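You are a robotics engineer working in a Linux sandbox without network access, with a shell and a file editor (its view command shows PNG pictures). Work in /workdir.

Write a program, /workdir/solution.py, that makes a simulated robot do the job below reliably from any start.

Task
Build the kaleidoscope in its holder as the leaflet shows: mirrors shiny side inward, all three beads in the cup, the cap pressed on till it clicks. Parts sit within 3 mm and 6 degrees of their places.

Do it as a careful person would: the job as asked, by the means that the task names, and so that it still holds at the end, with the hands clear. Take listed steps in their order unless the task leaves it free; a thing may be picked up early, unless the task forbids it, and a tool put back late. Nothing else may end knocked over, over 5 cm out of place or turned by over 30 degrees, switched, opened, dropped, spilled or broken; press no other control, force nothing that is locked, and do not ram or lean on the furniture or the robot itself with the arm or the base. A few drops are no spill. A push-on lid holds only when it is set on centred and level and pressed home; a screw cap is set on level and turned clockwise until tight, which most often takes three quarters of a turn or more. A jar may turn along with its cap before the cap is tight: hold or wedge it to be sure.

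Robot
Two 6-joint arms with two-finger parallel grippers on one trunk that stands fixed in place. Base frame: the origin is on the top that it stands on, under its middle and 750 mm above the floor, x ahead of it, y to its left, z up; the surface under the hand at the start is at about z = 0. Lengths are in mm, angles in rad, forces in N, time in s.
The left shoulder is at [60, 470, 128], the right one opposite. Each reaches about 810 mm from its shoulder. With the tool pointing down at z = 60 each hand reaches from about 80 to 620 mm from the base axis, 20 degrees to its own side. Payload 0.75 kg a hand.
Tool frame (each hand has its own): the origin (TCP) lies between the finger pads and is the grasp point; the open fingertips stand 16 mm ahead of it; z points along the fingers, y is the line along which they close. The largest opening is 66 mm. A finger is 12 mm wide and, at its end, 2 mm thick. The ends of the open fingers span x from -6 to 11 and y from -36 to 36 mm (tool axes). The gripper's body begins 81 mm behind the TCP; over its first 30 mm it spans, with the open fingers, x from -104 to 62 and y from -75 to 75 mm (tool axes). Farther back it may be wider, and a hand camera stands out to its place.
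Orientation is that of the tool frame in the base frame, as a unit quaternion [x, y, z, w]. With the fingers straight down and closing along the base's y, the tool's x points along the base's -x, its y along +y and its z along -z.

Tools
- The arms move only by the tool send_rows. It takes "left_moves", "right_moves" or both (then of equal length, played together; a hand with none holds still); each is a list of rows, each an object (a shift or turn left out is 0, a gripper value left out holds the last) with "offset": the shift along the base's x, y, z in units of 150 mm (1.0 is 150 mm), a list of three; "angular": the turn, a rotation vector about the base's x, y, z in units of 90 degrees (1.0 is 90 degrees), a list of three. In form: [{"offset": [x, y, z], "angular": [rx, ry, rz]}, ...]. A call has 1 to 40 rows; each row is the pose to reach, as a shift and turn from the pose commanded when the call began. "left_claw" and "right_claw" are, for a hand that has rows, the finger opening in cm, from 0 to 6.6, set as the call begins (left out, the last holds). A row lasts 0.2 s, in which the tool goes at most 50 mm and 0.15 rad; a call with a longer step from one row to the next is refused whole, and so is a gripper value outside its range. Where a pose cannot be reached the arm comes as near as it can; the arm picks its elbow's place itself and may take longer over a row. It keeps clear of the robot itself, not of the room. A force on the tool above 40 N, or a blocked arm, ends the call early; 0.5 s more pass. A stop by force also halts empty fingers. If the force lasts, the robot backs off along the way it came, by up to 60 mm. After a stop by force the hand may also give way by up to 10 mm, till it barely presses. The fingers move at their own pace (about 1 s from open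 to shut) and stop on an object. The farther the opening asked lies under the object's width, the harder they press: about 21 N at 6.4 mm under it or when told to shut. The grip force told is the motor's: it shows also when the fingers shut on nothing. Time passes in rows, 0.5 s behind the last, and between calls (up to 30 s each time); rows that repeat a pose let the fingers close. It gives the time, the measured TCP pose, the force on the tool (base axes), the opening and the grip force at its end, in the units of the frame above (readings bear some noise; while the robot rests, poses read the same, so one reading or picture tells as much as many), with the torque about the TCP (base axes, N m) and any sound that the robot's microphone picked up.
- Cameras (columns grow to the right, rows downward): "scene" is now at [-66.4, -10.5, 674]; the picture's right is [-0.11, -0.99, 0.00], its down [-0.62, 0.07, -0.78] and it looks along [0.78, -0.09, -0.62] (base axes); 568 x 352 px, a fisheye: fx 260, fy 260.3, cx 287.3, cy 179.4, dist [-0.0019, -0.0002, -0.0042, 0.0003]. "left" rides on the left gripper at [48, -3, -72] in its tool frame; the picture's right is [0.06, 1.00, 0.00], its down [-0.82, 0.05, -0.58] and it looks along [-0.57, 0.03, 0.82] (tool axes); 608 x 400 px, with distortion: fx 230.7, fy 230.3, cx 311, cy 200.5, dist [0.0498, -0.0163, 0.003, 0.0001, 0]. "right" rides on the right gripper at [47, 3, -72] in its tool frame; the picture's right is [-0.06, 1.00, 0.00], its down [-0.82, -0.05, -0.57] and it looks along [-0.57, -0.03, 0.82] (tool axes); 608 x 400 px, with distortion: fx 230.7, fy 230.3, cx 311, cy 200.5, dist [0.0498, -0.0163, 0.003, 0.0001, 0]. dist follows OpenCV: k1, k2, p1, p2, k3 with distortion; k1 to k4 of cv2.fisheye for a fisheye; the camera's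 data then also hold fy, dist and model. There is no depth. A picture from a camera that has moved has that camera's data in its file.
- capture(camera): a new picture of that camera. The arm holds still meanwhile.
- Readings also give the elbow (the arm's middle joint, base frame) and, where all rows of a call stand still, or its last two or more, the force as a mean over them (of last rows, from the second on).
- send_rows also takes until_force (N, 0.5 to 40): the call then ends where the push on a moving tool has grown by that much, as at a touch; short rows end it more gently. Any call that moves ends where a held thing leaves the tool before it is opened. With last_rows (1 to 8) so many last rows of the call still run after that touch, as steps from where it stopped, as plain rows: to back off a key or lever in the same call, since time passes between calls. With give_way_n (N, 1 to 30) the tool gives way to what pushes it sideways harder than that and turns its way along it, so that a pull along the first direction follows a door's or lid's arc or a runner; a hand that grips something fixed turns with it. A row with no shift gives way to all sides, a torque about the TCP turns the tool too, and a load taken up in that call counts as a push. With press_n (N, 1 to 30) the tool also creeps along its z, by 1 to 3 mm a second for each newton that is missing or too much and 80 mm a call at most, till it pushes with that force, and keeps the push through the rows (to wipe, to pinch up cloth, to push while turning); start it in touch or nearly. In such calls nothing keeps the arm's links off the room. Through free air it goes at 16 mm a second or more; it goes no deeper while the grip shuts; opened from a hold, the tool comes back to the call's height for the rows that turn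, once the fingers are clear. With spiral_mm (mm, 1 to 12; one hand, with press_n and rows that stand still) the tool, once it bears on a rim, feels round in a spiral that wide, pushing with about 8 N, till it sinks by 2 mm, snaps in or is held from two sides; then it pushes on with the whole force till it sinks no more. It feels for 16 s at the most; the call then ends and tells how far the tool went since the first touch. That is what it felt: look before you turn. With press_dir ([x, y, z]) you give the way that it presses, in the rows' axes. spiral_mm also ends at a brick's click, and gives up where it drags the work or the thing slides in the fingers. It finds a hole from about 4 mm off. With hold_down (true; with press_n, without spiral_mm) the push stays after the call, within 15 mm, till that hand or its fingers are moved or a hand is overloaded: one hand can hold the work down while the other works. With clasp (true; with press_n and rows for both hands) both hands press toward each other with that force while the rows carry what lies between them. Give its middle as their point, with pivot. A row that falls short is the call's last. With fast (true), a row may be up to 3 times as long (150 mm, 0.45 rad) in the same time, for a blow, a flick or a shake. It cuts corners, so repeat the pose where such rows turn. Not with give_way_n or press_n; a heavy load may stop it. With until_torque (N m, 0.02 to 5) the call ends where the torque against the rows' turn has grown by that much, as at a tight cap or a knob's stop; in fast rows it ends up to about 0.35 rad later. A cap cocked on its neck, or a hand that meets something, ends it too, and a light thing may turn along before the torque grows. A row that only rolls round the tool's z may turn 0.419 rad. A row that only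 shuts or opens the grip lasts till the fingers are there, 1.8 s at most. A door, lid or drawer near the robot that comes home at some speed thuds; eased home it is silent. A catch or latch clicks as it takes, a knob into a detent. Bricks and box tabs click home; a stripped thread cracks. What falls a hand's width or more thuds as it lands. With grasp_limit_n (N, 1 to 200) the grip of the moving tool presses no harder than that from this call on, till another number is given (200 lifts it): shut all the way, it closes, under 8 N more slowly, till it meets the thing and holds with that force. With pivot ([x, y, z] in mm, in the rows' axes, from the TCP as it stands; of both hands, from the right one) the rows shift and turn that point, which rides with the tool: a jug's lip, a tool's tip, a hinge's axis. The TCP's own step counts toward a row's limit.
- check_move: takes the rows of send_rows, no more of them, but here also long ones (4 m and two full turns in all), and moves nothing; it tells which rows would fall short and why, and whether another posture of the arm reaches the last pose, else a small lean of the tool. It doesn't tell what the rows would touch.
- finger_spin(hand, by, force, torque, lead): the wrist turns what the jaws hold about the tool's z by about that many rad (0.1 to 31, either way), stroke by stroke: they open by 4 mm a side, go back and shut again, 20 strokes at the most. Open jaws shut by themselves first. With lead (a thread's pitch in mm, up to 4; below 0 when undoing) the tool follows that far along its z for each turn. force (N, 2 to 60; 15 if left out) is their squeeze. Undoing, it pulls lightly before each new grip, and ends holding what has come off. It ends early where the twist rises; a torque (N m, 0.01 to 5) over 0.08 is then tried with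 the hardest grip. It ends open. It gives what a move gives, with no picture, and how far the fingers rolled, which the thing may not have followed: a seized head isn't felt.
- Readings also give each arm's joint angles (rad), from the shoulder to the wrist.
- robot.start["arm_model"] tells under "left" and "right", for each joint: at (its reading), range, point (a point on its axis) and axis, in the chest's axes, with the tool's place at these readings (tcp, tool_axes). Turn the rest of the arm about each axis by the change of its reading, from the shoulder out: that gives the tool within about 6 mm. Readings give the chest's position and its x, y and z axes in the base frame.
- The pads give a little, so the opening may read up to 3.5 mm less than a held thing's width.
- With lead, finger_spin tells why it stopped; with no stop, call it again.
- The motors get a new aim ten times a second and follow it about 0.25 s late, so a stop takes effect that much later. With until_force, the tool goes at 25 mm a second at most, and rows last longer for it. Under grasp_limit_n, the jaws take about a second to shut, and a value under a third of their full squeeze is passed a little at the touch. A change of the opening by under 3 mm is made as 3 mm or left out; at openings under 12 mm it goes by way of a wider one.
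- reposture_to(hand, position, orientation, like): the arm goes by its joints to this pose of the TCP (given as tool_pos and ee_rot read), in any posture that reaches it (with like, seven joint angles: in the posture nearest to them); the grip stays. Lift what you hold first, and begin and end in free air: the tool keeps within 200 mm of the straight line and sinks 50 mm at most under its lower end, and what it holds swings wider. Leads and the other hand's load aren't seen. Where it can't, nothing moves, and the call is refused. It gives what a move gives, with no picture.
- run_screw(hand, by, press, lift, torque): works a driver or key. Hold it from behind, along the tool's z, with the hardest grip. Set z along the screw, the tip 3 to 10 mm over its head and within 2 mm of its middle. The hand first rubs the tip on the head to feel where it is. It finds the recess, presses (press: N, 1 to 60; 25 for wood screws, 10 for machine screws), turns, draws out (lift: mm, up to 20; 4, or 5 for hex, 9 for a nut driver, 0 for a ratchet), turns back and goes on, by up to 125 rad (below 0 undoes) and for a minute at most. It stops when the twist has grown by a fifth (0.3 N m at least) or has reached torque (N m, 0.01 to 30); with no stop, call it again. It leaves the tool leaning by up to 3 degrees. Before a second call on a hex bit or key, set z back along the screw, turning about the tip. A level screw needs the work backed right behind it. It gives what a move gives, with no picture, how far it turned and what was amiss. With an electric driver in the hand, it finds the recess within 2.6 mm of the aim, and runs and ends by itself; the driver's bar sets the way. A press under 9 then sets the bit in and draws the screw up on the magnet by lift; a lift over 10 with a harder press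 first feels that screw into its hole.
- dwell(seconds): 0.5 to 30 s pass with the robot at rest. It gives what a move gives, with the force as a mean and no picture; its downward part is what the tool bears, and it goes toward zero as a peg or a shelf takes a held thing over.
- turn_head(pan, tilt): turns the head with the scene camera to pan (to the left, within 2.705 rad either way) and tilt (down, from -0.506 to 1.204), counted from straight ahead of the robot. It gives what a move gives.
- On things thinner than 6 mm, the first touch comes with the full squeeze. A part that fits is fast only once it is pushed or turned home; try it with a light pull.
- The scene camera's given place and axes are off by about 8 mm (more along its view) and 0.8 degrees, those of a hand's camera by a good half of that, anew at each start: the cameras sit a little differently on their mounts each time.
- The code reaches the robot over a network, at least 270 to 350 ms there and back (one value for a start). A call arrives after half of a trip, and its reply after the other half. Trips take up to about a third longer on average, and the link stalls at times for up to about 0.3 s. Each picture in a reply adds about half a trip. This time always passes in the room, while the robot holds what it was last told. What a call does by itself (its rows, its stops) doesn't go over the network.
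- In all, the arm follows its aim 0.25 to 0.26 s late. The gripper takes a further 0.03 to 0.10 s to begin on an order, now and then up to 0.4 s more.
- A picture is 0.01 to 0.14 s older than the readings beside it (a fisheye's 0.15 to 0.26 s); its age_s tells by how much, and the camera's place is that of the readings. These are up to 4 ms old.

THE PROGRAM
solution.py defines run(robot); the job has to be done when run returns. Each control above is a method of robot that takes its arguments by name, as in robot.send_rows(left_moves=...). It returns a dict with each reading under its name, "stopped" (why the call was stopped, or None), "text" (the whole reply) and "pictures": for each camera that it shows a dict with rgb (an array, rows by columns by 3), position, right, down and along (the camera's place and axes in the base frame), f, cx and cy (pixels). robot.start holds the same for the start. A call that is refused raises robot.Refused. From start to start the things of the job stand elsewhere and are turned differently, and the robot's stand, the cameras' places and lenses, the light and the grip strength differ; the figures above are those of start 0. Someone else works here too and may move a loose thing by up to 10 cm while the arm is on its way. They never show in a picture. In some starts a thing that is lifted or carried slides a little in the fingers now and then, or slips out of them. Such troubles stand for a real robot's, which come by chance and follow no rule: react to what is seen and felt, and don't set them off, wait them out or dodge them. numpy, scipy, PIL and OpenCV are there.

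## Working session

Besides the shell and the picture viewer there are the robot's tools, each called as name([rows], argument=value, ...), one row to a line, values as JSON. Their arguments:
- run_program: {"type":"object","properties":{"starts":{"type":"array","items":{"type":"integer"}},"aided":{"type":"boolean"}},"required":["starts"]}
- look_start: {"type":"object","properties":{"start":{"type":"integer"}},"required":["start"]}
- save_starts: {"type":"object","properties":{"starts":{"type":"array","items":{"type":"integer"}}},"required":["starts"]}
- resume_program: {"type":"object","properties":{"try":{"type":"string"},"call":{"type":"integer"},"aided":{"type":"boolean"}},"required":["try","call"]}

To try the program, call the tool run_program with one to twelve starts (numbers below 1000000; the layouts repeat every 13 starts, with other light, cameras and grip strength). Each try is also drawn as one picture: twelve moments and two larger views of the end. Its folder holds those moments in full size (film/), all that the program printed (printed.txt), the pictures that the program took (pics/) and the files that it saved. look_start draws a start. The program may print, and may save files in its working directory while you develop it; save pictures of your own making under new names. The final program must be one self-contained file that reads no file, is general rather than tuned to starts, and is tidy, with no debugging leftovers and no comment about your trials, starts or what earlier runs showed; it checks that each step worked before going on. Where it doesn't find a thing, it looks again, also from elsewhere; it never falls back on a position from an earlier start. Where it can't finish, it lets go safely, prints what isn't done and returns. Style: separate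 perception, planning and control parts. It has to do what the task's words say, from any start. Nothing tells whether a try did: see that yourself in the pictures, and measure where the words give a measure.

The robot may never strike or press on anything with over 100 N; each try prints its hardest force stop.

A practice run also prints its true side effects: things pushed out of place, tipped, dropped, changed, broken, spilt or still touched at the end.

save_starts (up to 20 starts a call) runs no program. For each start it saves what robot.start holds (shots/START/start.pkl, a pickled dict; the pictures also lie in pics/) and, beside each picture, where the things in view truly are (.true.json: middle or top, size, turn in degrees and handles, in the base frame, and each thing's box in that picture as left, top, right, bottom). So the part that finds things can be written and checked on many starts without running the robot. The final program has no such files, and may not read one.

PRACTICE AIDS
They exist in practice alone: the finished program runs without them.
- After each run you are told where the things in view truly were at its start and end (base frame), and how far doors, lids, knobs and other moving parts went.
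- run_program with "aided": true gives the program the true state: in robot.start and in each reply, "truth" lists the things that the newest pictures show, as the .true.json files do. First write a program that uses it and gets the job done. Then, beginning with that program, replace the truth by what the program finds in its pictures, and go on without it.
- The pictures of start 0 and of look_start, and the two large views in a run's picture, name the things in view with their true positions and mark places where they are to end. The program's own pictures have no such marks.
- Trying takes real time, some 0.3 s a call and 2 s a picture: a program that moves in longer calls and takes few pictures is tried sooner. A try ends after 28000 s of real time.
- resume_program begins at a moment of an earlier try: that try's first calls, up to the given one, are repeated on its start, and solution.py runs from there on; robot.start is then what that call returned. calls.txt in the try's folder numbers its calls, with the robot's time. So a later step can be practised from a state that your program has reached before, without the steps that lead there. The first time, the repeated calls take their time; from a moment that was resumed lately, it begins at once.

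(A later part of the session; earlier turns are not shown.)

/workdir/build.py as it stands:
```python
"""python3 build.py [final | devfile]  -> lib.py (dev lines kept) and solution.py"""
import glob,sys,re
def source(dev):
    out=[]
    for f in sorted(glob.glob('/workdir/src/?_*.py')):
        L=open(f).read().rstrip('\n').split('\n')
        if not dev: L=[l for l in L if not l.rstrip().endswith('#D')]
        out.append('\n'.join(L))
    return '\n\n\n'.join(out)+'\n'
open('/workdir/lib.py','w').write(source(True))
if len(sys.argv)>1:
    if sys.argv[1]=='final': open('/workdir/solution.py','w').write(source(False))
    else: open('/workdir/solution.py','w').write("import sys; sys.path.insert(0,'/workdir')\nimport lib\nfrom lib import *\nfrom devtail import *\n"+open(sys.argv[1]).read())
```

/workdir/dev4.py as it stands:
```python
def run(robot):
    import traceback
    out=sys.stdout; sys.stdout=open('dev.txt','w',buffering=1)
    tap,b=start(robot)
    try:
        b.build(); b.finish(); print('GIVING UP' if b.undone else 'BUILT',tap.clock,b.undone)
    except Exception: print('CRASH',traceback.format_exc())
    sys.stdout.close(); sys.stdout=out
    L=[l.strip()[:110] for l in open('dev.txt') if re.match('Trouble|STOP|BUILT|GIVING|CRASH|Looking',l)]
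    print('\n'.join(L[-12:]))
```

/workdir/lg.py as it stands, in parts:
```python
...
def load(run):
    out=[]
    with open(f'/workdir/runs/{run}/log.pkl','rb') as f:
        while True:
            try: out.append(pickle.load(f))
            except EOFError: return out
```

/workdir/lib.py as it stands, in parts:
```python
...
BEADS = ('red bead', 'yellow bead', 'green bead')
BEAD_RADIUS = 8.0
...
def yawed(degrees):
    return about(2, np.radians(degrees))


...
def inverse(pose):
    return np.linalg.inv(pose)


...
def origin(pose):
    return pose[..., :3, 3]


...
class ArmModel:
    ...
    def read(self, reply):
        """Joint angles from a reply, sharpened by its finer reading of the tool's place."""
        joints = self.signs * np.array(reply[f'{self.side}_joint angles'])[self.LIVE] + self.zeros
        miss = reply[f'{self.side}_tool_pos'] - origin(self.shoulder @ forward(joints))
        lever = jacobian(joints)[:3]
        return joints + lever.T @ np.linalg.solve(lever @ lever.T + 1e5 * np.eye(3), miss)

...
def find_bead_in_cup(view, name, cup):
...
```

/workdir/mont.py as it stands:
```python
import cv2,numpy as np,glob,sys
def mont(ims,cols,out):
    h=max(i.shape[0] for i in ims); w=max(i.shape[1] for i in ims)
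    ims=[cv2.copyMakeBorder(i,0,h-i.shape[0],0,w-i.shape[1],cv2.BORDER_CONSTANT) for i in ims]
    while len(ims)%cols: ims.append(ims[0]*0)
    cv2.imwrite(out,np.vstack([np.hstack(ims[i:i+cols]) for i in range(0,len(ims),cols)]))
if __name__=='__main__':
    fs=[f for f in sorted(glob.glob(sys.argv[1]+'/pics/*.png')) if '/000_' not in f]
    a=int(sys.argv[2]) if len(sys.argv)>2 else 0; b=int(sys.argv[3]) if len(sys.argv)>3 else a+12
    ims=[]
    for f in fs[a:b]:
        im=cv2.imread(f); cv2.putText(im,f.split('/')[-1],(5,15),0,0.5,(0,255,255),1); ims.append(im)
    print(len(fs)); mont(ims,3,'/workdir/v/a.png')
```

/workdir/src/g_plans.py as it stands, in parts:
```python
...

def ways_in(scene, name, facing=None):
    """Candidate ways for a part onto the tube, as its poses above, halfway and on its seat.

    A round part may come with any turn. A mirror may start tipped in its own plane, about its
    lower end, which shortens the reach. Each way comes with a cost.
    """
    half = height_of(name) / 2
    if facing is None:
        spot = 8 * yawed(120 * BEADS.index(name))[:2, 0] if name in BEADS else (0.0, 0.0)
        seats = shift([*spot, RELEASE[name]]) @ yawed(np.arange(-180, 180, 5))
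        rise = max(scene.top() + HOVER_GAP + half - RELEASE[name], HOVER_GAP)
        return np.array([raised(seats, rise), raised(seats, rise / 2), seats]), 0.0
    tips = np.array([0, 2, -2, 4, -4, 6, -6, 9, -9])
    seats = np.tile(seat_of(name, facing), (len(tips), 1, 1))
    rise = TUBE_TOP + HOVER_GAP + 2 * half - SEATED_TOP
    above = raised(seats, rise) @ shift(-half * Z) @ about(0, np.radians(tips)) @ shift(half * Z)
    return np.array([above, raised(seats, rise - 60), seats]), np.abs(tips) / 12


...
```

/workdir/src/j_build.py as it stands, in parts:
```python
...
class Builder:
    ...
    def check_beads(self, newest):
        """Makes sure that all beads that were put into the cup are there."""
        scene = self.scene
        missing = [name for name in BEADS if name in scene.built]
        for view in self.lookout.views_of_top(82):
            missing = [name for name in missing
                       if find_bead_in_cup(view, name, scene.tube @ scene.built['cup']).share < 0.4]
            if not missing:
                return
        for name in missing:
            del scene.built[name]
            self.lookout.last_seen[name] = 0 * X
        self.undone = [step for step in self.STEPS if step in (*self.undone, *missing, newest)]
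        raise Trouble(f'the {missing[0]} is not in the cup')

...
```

```bash
cd /workdir && ls runs/036_start269345/pics | head -8 && ls runs/036_start269345/pics | wc -l && cat $(ls runs/036_start269345/pics/*_left.json | tail -1) && head -20 runs/036_start269345/calls.txt | cut -c1-200; ls runs/036_start269345
```

```text
000_left.json
000_left.png
000_right.json
000_right.png
000_scene.json
000_scene.png
007_scene.json
007_scene.png
142
{"position": [437.8, 64.2, 256.9], "right": [0.9047, 0.4254, -0.0226], "down": [0.1917, -0.3591, 0.9134], "along": [0.3805, -0.8307, -0.4065], "f": 230.7, "cx": 311.0, "cy": 200.5, "fy": 230.3, "dist": [0.0498, -0.0163, 0.003, 0.0001, 0], "model": "radial", "age_s": 0.029}1 3.5 s send_rows
2 4.5 s reposture_to
3 7.6 s send_rows
4 8.6 s reposture_to
5 10.2 s turn_head
6 10.5 s capture
7 11.7 s capture
8 14.5 s send_rows
9 14.8 s capture
10 17.9 s send_rows
11 18.2 s capture
12 24.8 s send_rows
13 25.1 s capture
14 34.5 s send_rows
15 39.5 s send_rows
16 39.8 s capture
17 46.2 s send_rows
18 47.9 s send_rows
19 48.2 s capture
20 51.0 s send_rows
calls.txt
film
film.png
pics
printed.txt
solution.py
```

```bash
cd /workdir && cat > insp.py <<'E'
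"""montage of the last inspection pictures (mirrors, beads) of unaided runs"""
import sys,glob,json,numpy as np,cv2
from mont import mont
run=sys.argv[1]; T=dict(a.split(':') for a in sys.argv[2:])
M=[];B=[]
for d in sorted(glob.glob(f'runs/{run}_*')):
    s=d.split('start')[1]; O=np.array([float(x) for x in T.get(s,'470,25').split(',')]+[141.])
    mir=[];bead=[]
    for f in sorted(glob.glob(d+'/pics/*_[lr]*.json')):
        j=json.load(open(f)); R=np.array([j['right'],j['down'],j['along']]); w=O-np.array(j['position']); l=R@w
        dip=np.degrees(np.arcsin(-w[2]/np.linalg.norm(w))); px=l[:2]/l[2]*j['f']+[j['cx'],j['cy']]
        if np.linalg.norm(w)<215 and np.hypot(*(px-[311,143]))<75 and l[2]>0:
            (bead if dip>74 and w[2]<-135 else mir if 56<dip and w[2]>-150 else []).append((f,px,dip,np.linalg.norm(w)))
    def crop(x,size):
        im=cv2.imread(x[0].replace('.json','.png')); im=cv2.getRectSubPix(im,(size,size),tuple(map(float,x[1]))); im=cv2.resize(im,(420,420),interpolation=cv2.INTER_CUBIC)
        cv2.putText(im,s+' '+x[0].split('/')[-1][:-5],(5,18),0,0.6,(0,255,255),2); return im
    print(s,[(x[0].split('/')[-1][:5],int(x[2]),int(x[3])) for x in mir],[(x[0].split('/')[-1][:5],int(x[2]),int(x[3])) for x in bead])
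    mir=[x for x in mir if int(x[0].split('/')[-1][:3])<250]
    M.append(crop(mir[-1],150)); B.append(crop(bead[-1],150))
mont(M,4,'v/a.png'); mont(B,4,'v/b.png')
E
python3 insp.py 036 269345:470,-25 109242:470,-75 256648:420,-25 527937:470,-75
```

```text
109242 [('113_r', 64, 145), ('174_r', 71, 119), ('229_r', 71, 119)] [('361_r', 81, 170), ('400_r', 81, 171)]
136729 [('105_r', 67, 147), ('165_r', 67, 148), ('222_r', 67, 148), ('403_l', 56, 120)] [('345_l', 88, 156), ('379_l', 86, 150), ('416_l', 87, 153)]
140531 [('111_r', 71, 140), ('164_r', 72, 141), ('221_r', 71, 138)] [('349_l', 84, 162), ('388_l', 82, 154), ('426_l', 83, 155)]
185997 [('101_r', 67, 143), ('153_r', 68, 142), ('211_r', 67, 142)] [('339_r', 81, 172), ('377_l', 82, 154), ('413_r', 80, 172)]
256648 [('112_r', 64, 127), ('165_r', 64, 128), ('220_r', 64, 128)] [('338_l', 87, 162), ('371_l', 87, 159), ('409_r', 85, 153)]
269345 [('111_r', 66, 148), ('164_r', 65, 148), ('218_r', 66, 149)] [('367_l', 79, 181), ('401_l', 79, 180), ('437_r', 81, 152)]
288872 [('107_r', 68, 151), ('162_r', 69, 125), ('215_r', 69, 127)] [('343_l', 83, 160), ('376_l', 83, 161), ('411_l', 83, 161)]
296569 [('107_r', 68, 148), ('158_r', 68, 145), ('215_r', 68, 150)] [('338_l', 81, 160), ('371_l', 80, 160), ('404_l', 81, 160)]
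481075 [('108_r', 64, 147), ('160_r', 64, 144), ('215_r', 64, 144)] [('345_r', 79, 181), ('380_l', 88, 165), ('413_l', 87, 160)]
527937 [('108_r', 70, 133), ('160_r', 69, 133), ('246_r', 69, 133)] [('371_r', 82, 162), ('408_l', 74, 163), ('442_l', 74, 162)]
636029 [('100_r', 64, 150), ('155_r', 64, 149), ('214_r', 65, 155), ('398_l', 58, 128)] [('341_l', 86, 154), ('375_l', 86, 154), ('409_l', 86, 155)]
733911 [('104_r', 71, 127), ('163_r', 71, 132), ('221_r', 71, 128)] [('344_l', 84, 159), ('380_l', 83, 159), ('413_l', 84, 158)]
```

View /workdir/v/a.png

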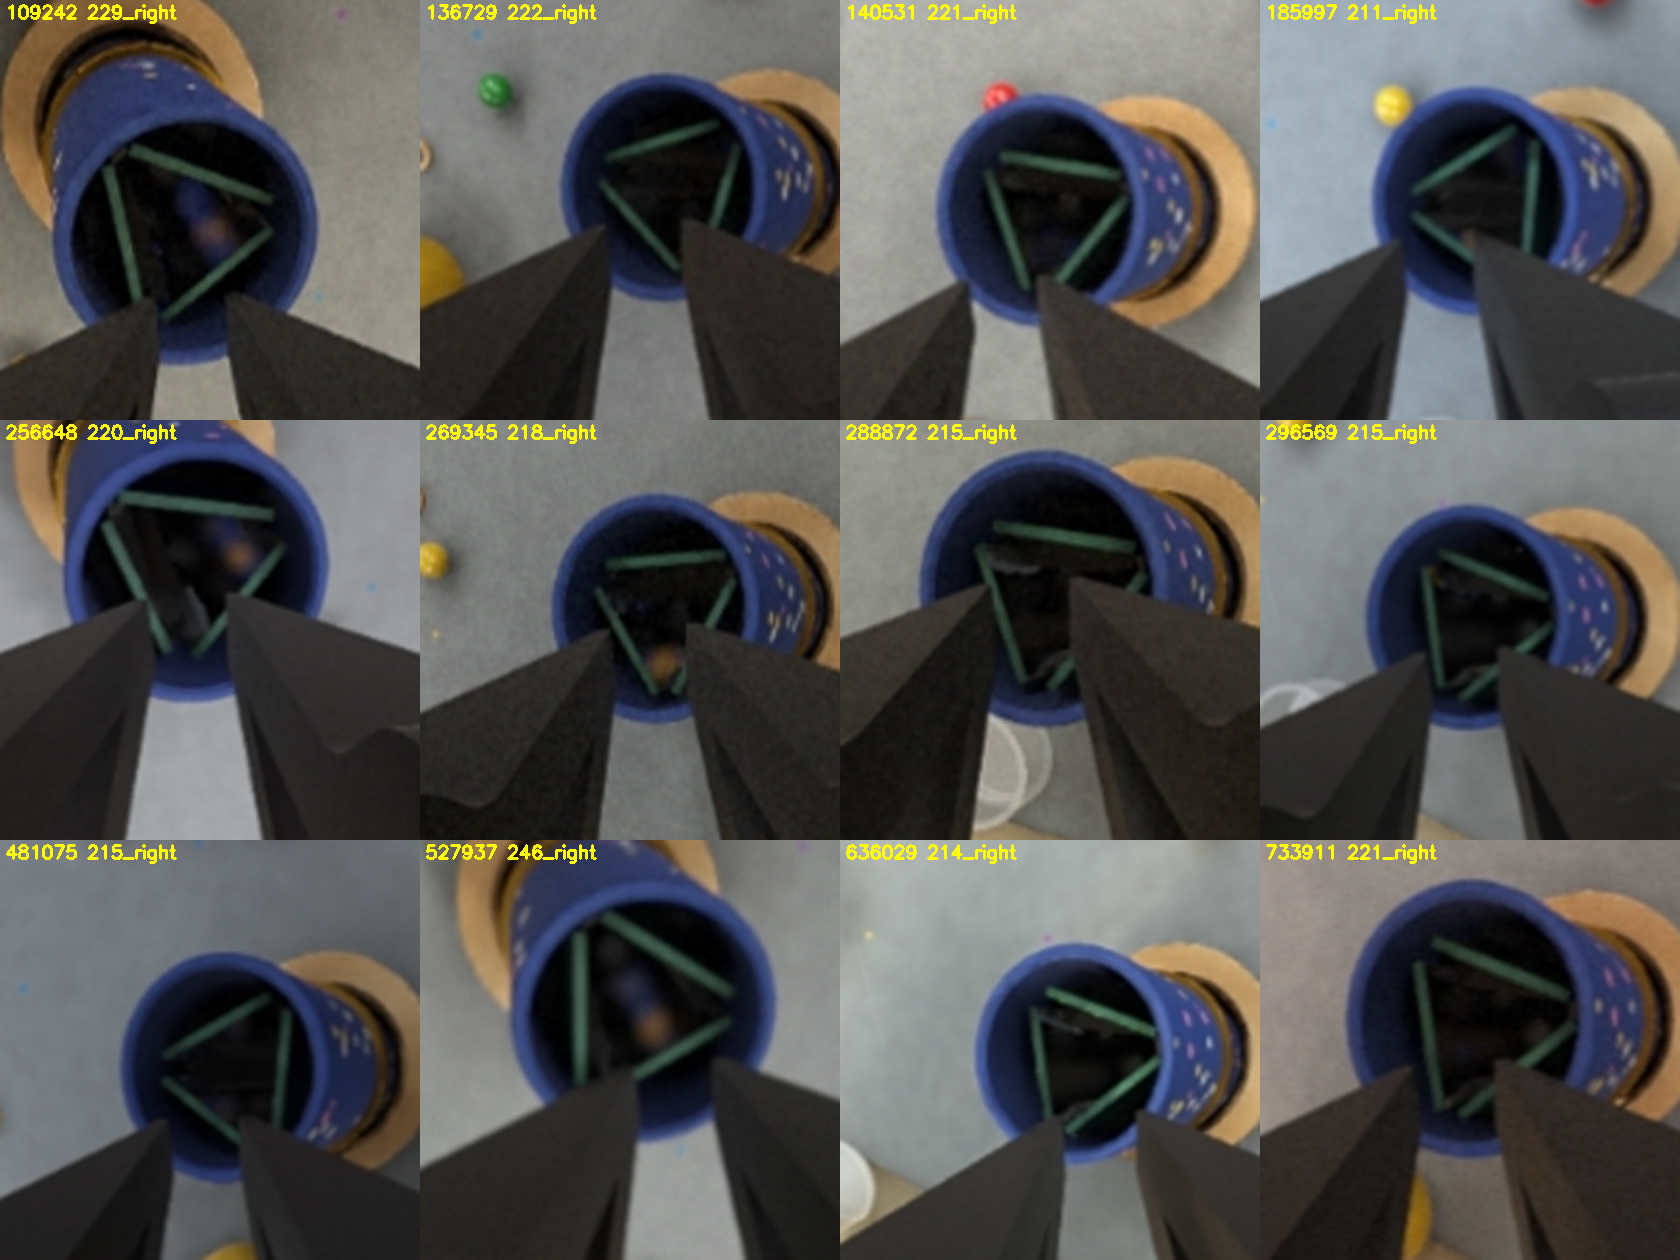

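View /workdir/v/b.png

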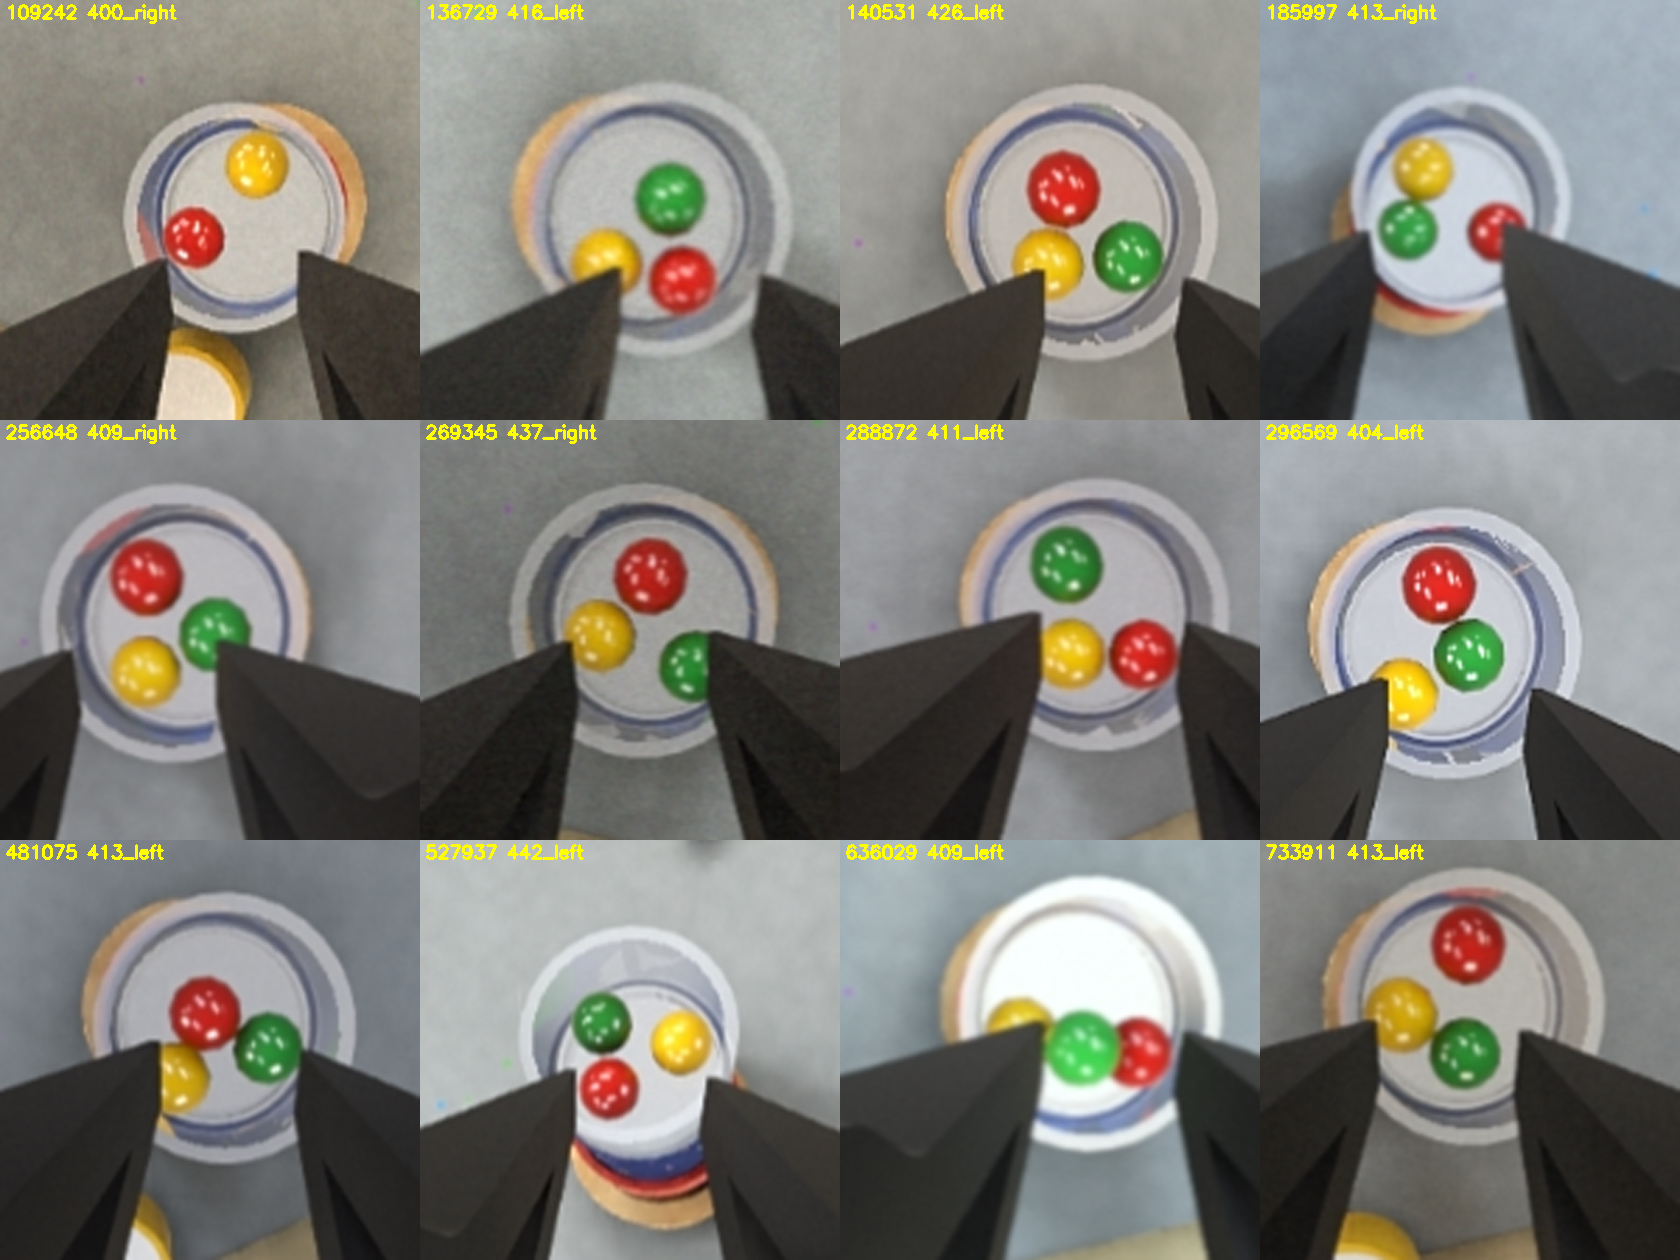

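```bash
cd /workdir && python3 - <<'E'
import cv2,glob,numpy as np
from mont import mont
def get(d,a,b):
    ims=[]
    for f in sorted(glob.glob(d+'/pics/*.png')):
        n=int(f.split('/')[-1][:3])
        if a<=n<=b:
            im=cv2.imread(f); cv2.putText(im,f.split('/')[-1],(5,15),0,0.5,(0,255,255),1); ims.append(im)
    return ims
print([f.split('/')[-1][:5] for f in sorted(glob.glob('runs/036_start636029/pics/*.png'))][-14:])
print([f.split('/')[-1][:5] for f in sorted(glob.glob('runs/036_start269345/pics/*.png'))][30:52])
mont(get('runs/036_start636029',370,460)[:12],3,'v/a.png')
mont(get('runs/036_start269345',262,325)[:12],3,'v/b.png')
E
```

```text
['361_l', '363_l', '375_l', '380_l', '385_l', '396_l', '398_l', '409_l', '414_l', '418_l', '429_l', '431_l', '435_r', '453_l']
['170_r', '173_r', '181_r', '185_r', '189_l', '218_r', '222_r', '227_r', '238_r', '240_r', '263_r', '267_r', '271_r', '289_r', '295_l', '299_l', '313_l', '315_l', '319_r', '334_l', '338_l', '343_l']
```

View /workdir/v/b.png

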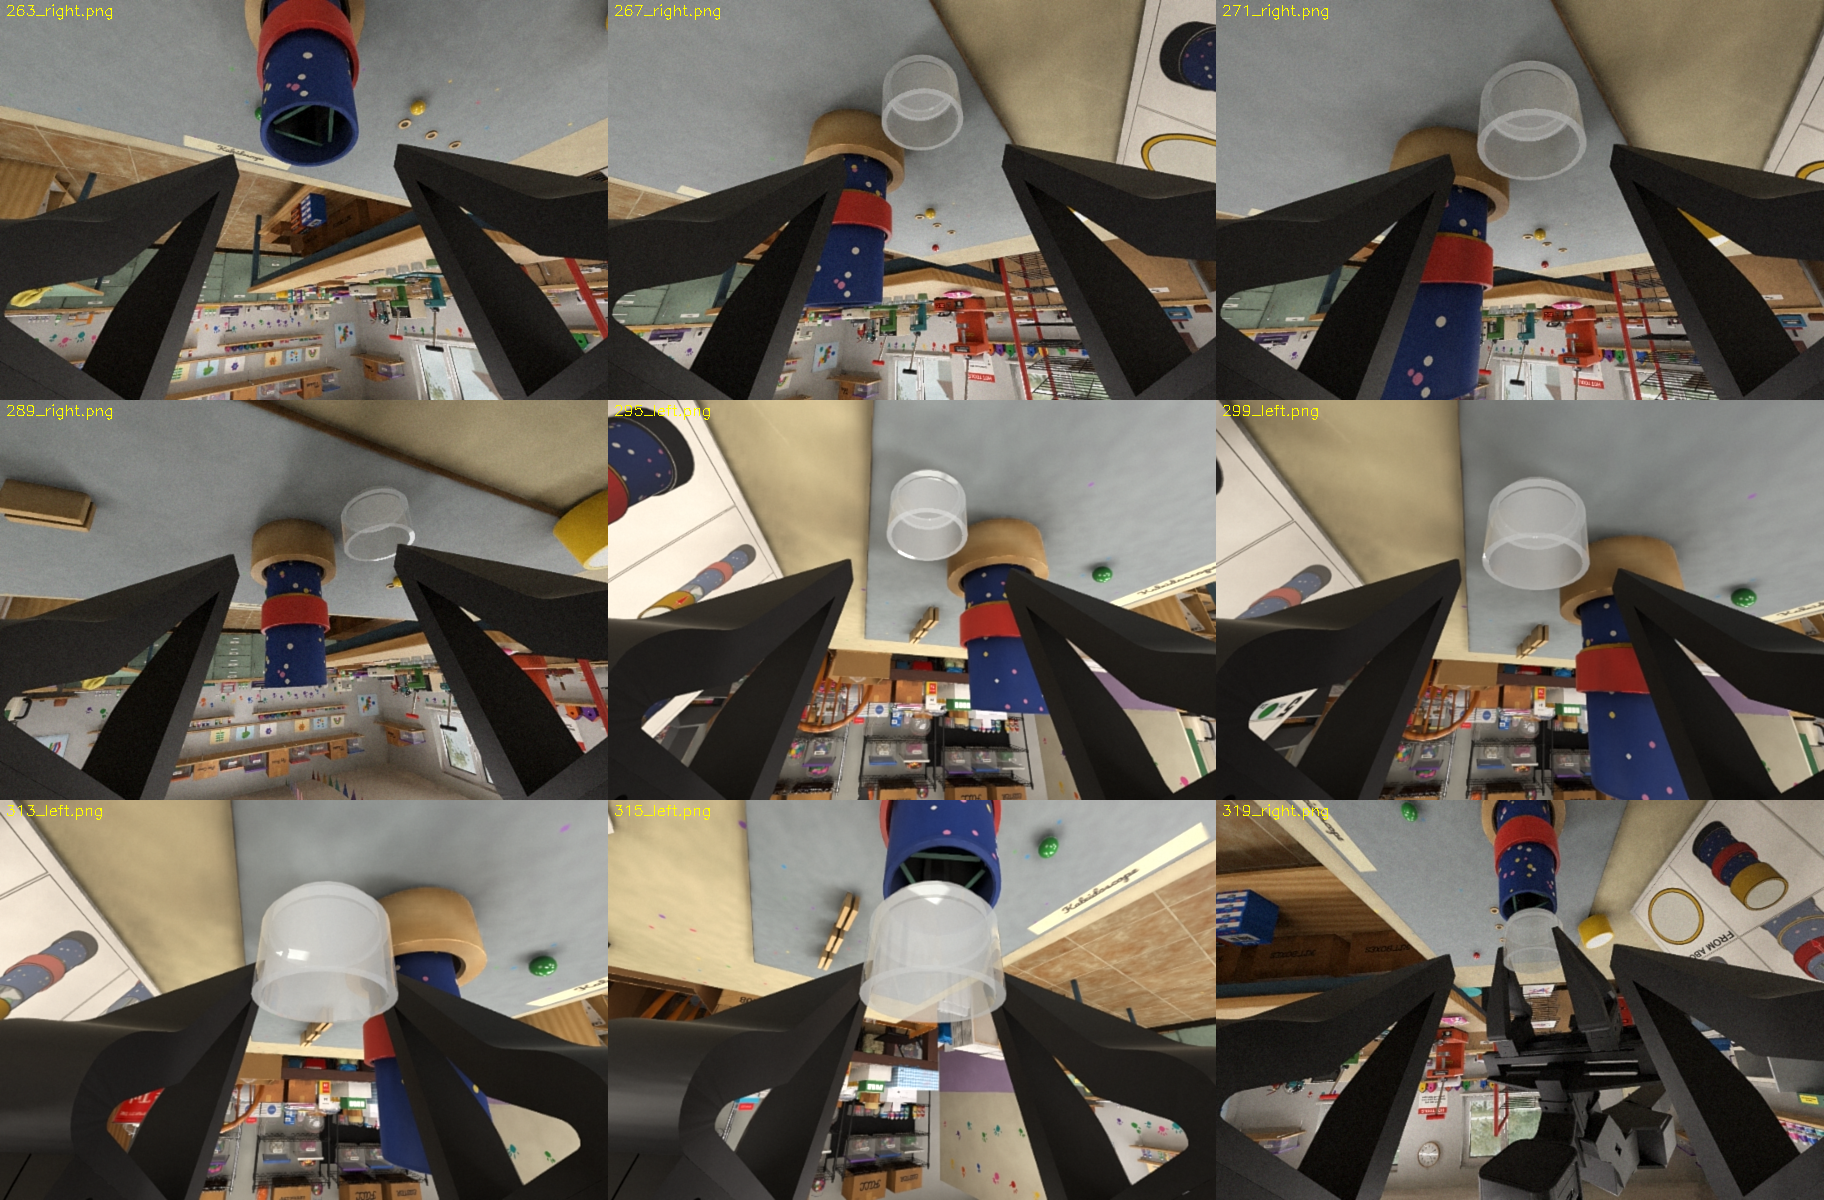

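View /workdir/v/a.png

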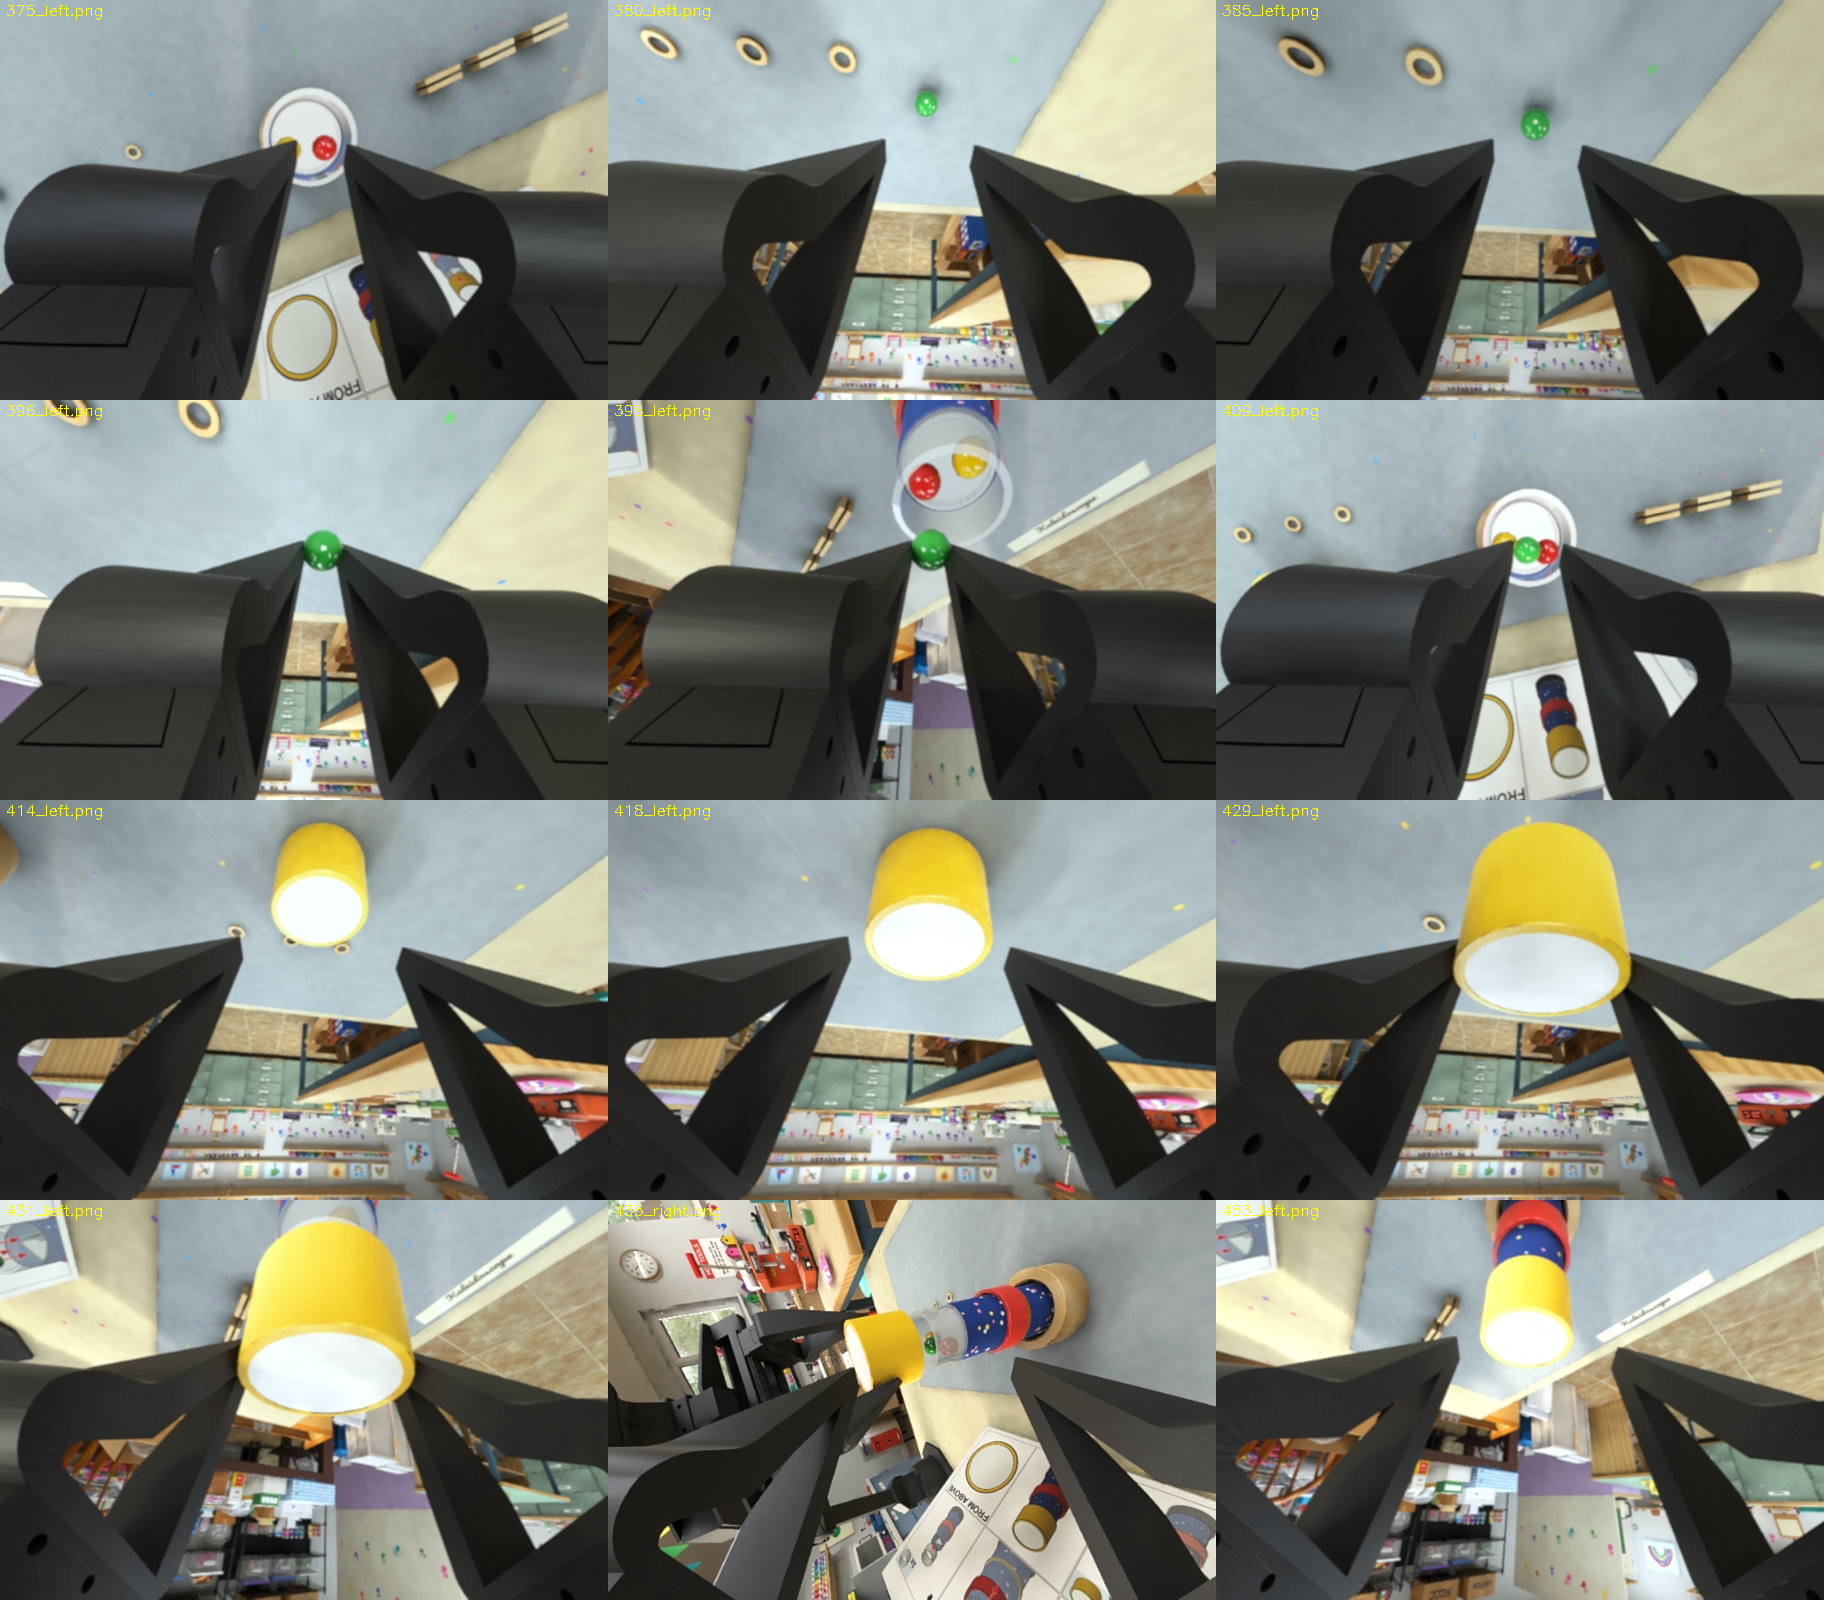

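```bash
cd /workdir && python3 - <<'E'
p='src/g_plans.py'; s=open(p).read()
old='''        spot = 8 * yawed(120 * BEADS.index(name))[:2, 0] if name in BEADS else (0.0, 0.0)
'''
new='''        spot = free_spot_in_cup(scene) if name in BEADS else (0.0, 0.0)
'''
assert old in s; s=s.replace(old,new)
old='''def ways_in(scene, name, facing=None):'''
new='''def free_spot_in_cup(scene):
    """Where a bead is let go so that it does not come to lie on the others."""
    spots = BEAD_RADIUS * yawed(np.arange(0, 360, 15))[:, :2, 0]
    others = [origin(scene.built[name])[:2] for name in BEADS if name in scene.built]
    return spots[cdist(spots, others).min(1).argmax() if others else 0]


def ways_in(scene, name, facing=None):'''
assert old in s; s=s.replace(old,new); open(p,'w').write(s)
p='src/j_build.py'; s=open(p).read()
old='''            missing = [name for name in missing
                       if find_bead_in_cup(view, name, scene.tube @ scene.built['cup']).share < 0.4]
'''
new='''            missing = [name for name in missing if not self.lookout.find_in_cup(view, name)]
'''
assert old in s; s=s.replace(old,new); open(p,'w').write(s)
p='src/i_lookout.py'; s=open(p).read()
s=s.rstrip('\n')+'''

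    def find_in_cup(self, view, name):
        """Notes where a bead lies in the cup; says if it was seen there."""
        scene = self.scene
        fit = find_bead_in_cup(view, name, scene.tube @ scene.built['cup'])
        if fit.share >= 0.4:
            scene.built[name] = inverse(scene.tube) @ fit.pose
        return fit.share >= 0.4
'''
open(p,'w').write(s)
E
python3 lint.py; python3 build.py dev4.py; cat devtail.py | head -80
```

```text
unused ['_', '__init__', '__iter__', '_eye', 'run']
undefined ['Counter', 'Rotation', 'cdist', 'cv2', 'itertools', 'namedtuple', 'np', 're', 'refusal', 'tool_sets', 'trouble']
local unused seated_mirror_outline {'_eye'}
2122 lines; long: []
import pickle, time, sys, numpy as np
sys.path.insert(0,'/workdir')
import lib
np.set_printoptions(precision=1,suppress=True,linewidth=190)
class Tap:
    def __init__(s,robot):
        s._r=robot; s.start=robot.start; s.Refused=robot.Refused; s.n=0; s.truth=robot.start.get('truth'); s.f=open('log.pkl','wb'); s.tag=None; s.extra=lambda:None; s.clock=0; s.O=None
        pickle.dump(('start',0,{},robot.start,None,None),s.f)
    def __getattr__(s,name):
        if name.startswith('_'): raise AttributeError(name)
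        f=getattr(s._r,name)
        def call(**kw):
            s.n+=1
            r=f(**kw)
            s.clock=r.get('clock',s.clock)
            if r.get('truth') and name=='capture':
                s.truth=r['truth']
                if s.O is None:
                    b=[t for t in s.truth if 'board' in t['name']]
                    if b: s.O=np.array(b[0]['centre'])*[1,1,0]-[60,0,0]
            pickle.dump((name,s.n,kw,r,s.tag,s.extra() if name=='capture' else None),s.f); s.f.flush()
            return r
        return call
    def __getstate__(s): return {'n':s.n}
    def __setstate__(s,d): s.__dict__.update(d)
def hook(tap,b):
    """notes, checks against the truth (never fed back), state dumps"""
    def note(t):
        tap.tag=t; print('[%d %.0fs] %s'%(tap.n,tap.clock,t))
    def check(what,name,fit,before=None):
        txt='   %s %s #%d share %.2f'%(what,name,tap.n,fit.share)
        if fit.pose is not None:
            p=lib.origin(fit.pose)+(fit.pose[:3,2]*75 if name=='tube' else 0); txt+=' at %s tilt %.1f'%(p,lib.tilt_of(fit.pose))
            if before is not None: txt+=' moved %s'%(lib.to_twist(lib.inverse(before)@fit.pose)*[1,1,1,57,57,57])
            w=name.split()[-1]; T=[t for t in (tap.truth or []) if w in t['name'].split()]
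            if T and tap.O is not None:
                t=min(T,key=lambda t:np.linalg.norm(np.array(t['centre'])-tap.O-p)); txt+=' ERR %s t%d'%(p-(np.array(t['centre'])-tap.O),t['tilt'])
        print(txt)
    lib.HOOK.note=note; lib.HOOK.check=check
    tap.extra=lambda:dict(models=pickle.dumps(b.arms.models),load={a.side:a.load and tuple(a.load) for a in b.arms},O=tap.O,opening={a.side:a.opening for a in b.arms},joints={a.side:a.joints for a in b.arms},scene=pickle.dumps(b.scene))
def start(robot):
    tap=Tap(robot); b=lib.Builder(tap); hook(tap,b); return tap,b
```

run_program(starts=[269345,636029,112385,527937], aided=true)

```text
start 269345: the program ran to its end; ended at 773 s after 434 calls; force stops 0; side effects: none; picture: runs/037_start269345/film.png
truly, at the start (base frame, mm): mirror strip middle [459.0, -195.0, 67.0], turned 90.0 degrees; mirror strip middle [459.0, -255.0, 67.0], turned 90.0 degrees; mirror strip middle [459.0, -315.0, 67.0], turned 90.0 degrees; grip collar middle [529.0, -130.0, 20.0], turned -171.0 degrees; bead cup middle [392.0, -38.0, 27.0], turned -141.0 degrees; glass bead middle [601.0, 297.0, 17.0], turned -39.0 degrees; glass bead middle [501.0, 132.0, 17.0], turned 13.0 degrees; glass bead middle [584.0, -24.0, 17.0], turned 150.0 degrees; end cap middle [343.0, 213.0, 26.0], turned -107.0 degrees; kaleidoscope leaflet middle [175.0, -18.0, 133.0], turned 86.0 degrees; kaleidoscope tube middle [470.0, -25.0, 75.0], turned 90.0 degrees; kaleidoscope board middle [530.0, -25.0, 22.0], turned 90.0 degrees
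truly, at the end (base frame, mm): grip collar middle [469.0, -25.0, 86.0], turned 154.0 degrees; end cap middle [470.0, -25.0, 152.0], turned -67.0 degrees; kaleidoscope tube middle [470.0, -25.0, 75.0], turned 90.0 degrees
BUILT 772.8 []

start 636029: the program ran to its end; ended at 776 s after 432 calls; force stops 0; side effects: none; picture: runs/037_start636029/film.png
truly, at the start (base frame, mm): mirror strip middle [459.0, -145.0, 67.0], turned 90.0 degrees; mirror strip middle [459.0, -205.0, 67.0], turned 90.0 degrees; mirror strip middle [459.0, -265.0, 67.0], turned 90.0 degrees; grip collar middle [634.0, 73.0, 20.0], turned 118.0 degrees; bead cup middle [340.0, 175.0, 22.0], turned 169.0 degrees; glass bead middle [561.0, 52.0, 17.0], turned 66.0 degrees; glass bead middle [601.0, 183.0, 17.0], turned -150.0 degrees; glass bead middle [551.0, 345.0, 17.0], turned -95.0 degrees; end cap middle [458.0, 257.0, 30.0], turned -133.0 degrees; kaleidoscope leaflet middle [188.0, -27.0, 133.0], turned 88.0 degrees; kaleidoscope tube middle [470.0, 25.0, 75.0], turned 90.0 degrees; kaleidoscope board middle [530.0, 25.0, 22.0], turned 90.0 degrees
truly, at the end (base frame, mm): grip collar middle [470.0, 25.0, 86.0], turned 53.0 degrees; end cap middle [470.0, 25.0, 152.0], turned 153.0 degrees; kaleidoscope tube middle [470.0, 25.0, 75.0], turned 89.0 degrees
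Trouble: the cup is no longer where it was.
BUILT 776.1 []

start 112385: the program ran to its end; ended at 771 s after 421 calls; force stops 0; side effects: none; picture: runs/037_start112385/film.png
truly, at the start (base frame, mm): mirror strip middle [459.0, -145.0, 67.0], turned 90.0 degrees; mirror strip middle [459.0, -205.0, 67.0], turned 90.0 degrees; mirror strip middle [459.0, -265.0, 67.0], turned 90.0 degrees; grip collar middle [520.0, -96.0, 20.0], turned -171.0 degrees; bead cup middle [380.0, 118.0, 27.0], turned 119.0 degrees; glass bead middle [610.0, 32.0, 17.0], turned 141.0 degrees; glass bead middle [506.0, 178.0, 17.0], turned 41.0 degrees; glass bead middle [600.0, 71.0, 17.0], turned 56.0 degrees; end cap middle [487.0, 328.0, 30.0], turned 35.0 degrees; kaleidoscope leaflet middle [211.0, -97.0, 133.0], turned 84.0 degrees; kaleidoscope tube middle [470.0, 25.0, 75.0], turned 90.0 degrees; kaleidoscope board middle [530.0, 25.0, 22.0], turned 90.0 degrees
truly, at the end (base frame, mm): grip collar middle [470.0, 25.0, 86.0], turned -131.0 degrees; end cap middle [470.0, 25.0, 152.0], turned -42.0 degrees; kaleidoscope leaflet middle [211.0, -97.0, 133.0], turned 84.0 degrees; kaleidoscope tube middle [470.0, 25.0, 75.0], turned 89.0 degrees
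BUILT 771.2 []

start 527937: the program ran to its end; ended at 787 s after 435 calls; force stops 0; side effects: none; picture: runs/037_start527937/film.png
truly, at the start (base frame, mm): mirror strip middle [459.0, -245.0, 67.0], turned 90.0 degrees; mirror strip middle [459.0, -305.0, 67.0], turned 90.0 degrees; mirror strip middle [459.0, -365.0, 67.0], turned 90.0 degrees; grip collar middle [518.0, -333.0, 20.0], turned 88.0 degrees; bead cup middle [427.0, 54.0, 27.0], turned 21.0 degrees; glass bead middle [648.0, -137.0, 17.0], turned -89.0 degrees; glass bead middle [608.0, 240.0, 17.0], turned -106.0 degrees; glass bead middle [503.0, 109.0, 17.0], turned 48.0 degrees; end cap middle [472.0, 233.0, 30.0], turned 10.0 degrees; kaleidoscope leaflet middle [171.0, -96.0, 133.0], turned 88.0 degrees; kaleidoscope tube middle [470.0, -75.0, 75.0], turned 90.0 degrees; kaleidoscope board middle [530.0, -75.0, 22.0], turned 90.0 degrees
truly, at the end (base frame, mm): grip collar middle [470.0, -75.0, 86.0], turned 29.0 degrees; end cap middle [470.0, -75.0, 152.0], turned 6.0 degrees; kaleidoscope tube middle [470.0, -75.0, 75.0], turned 89.0 degrees; kaleidoscope leaflet middle [171.0, -96.0, 133.0], turned 88.0 degrees; kaleidoscope board middle [530.0, -75.0, 22.0], turned 90.0 degrees
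Trouble: the cup is no longer where it was.
BUILT 786.9 []
```

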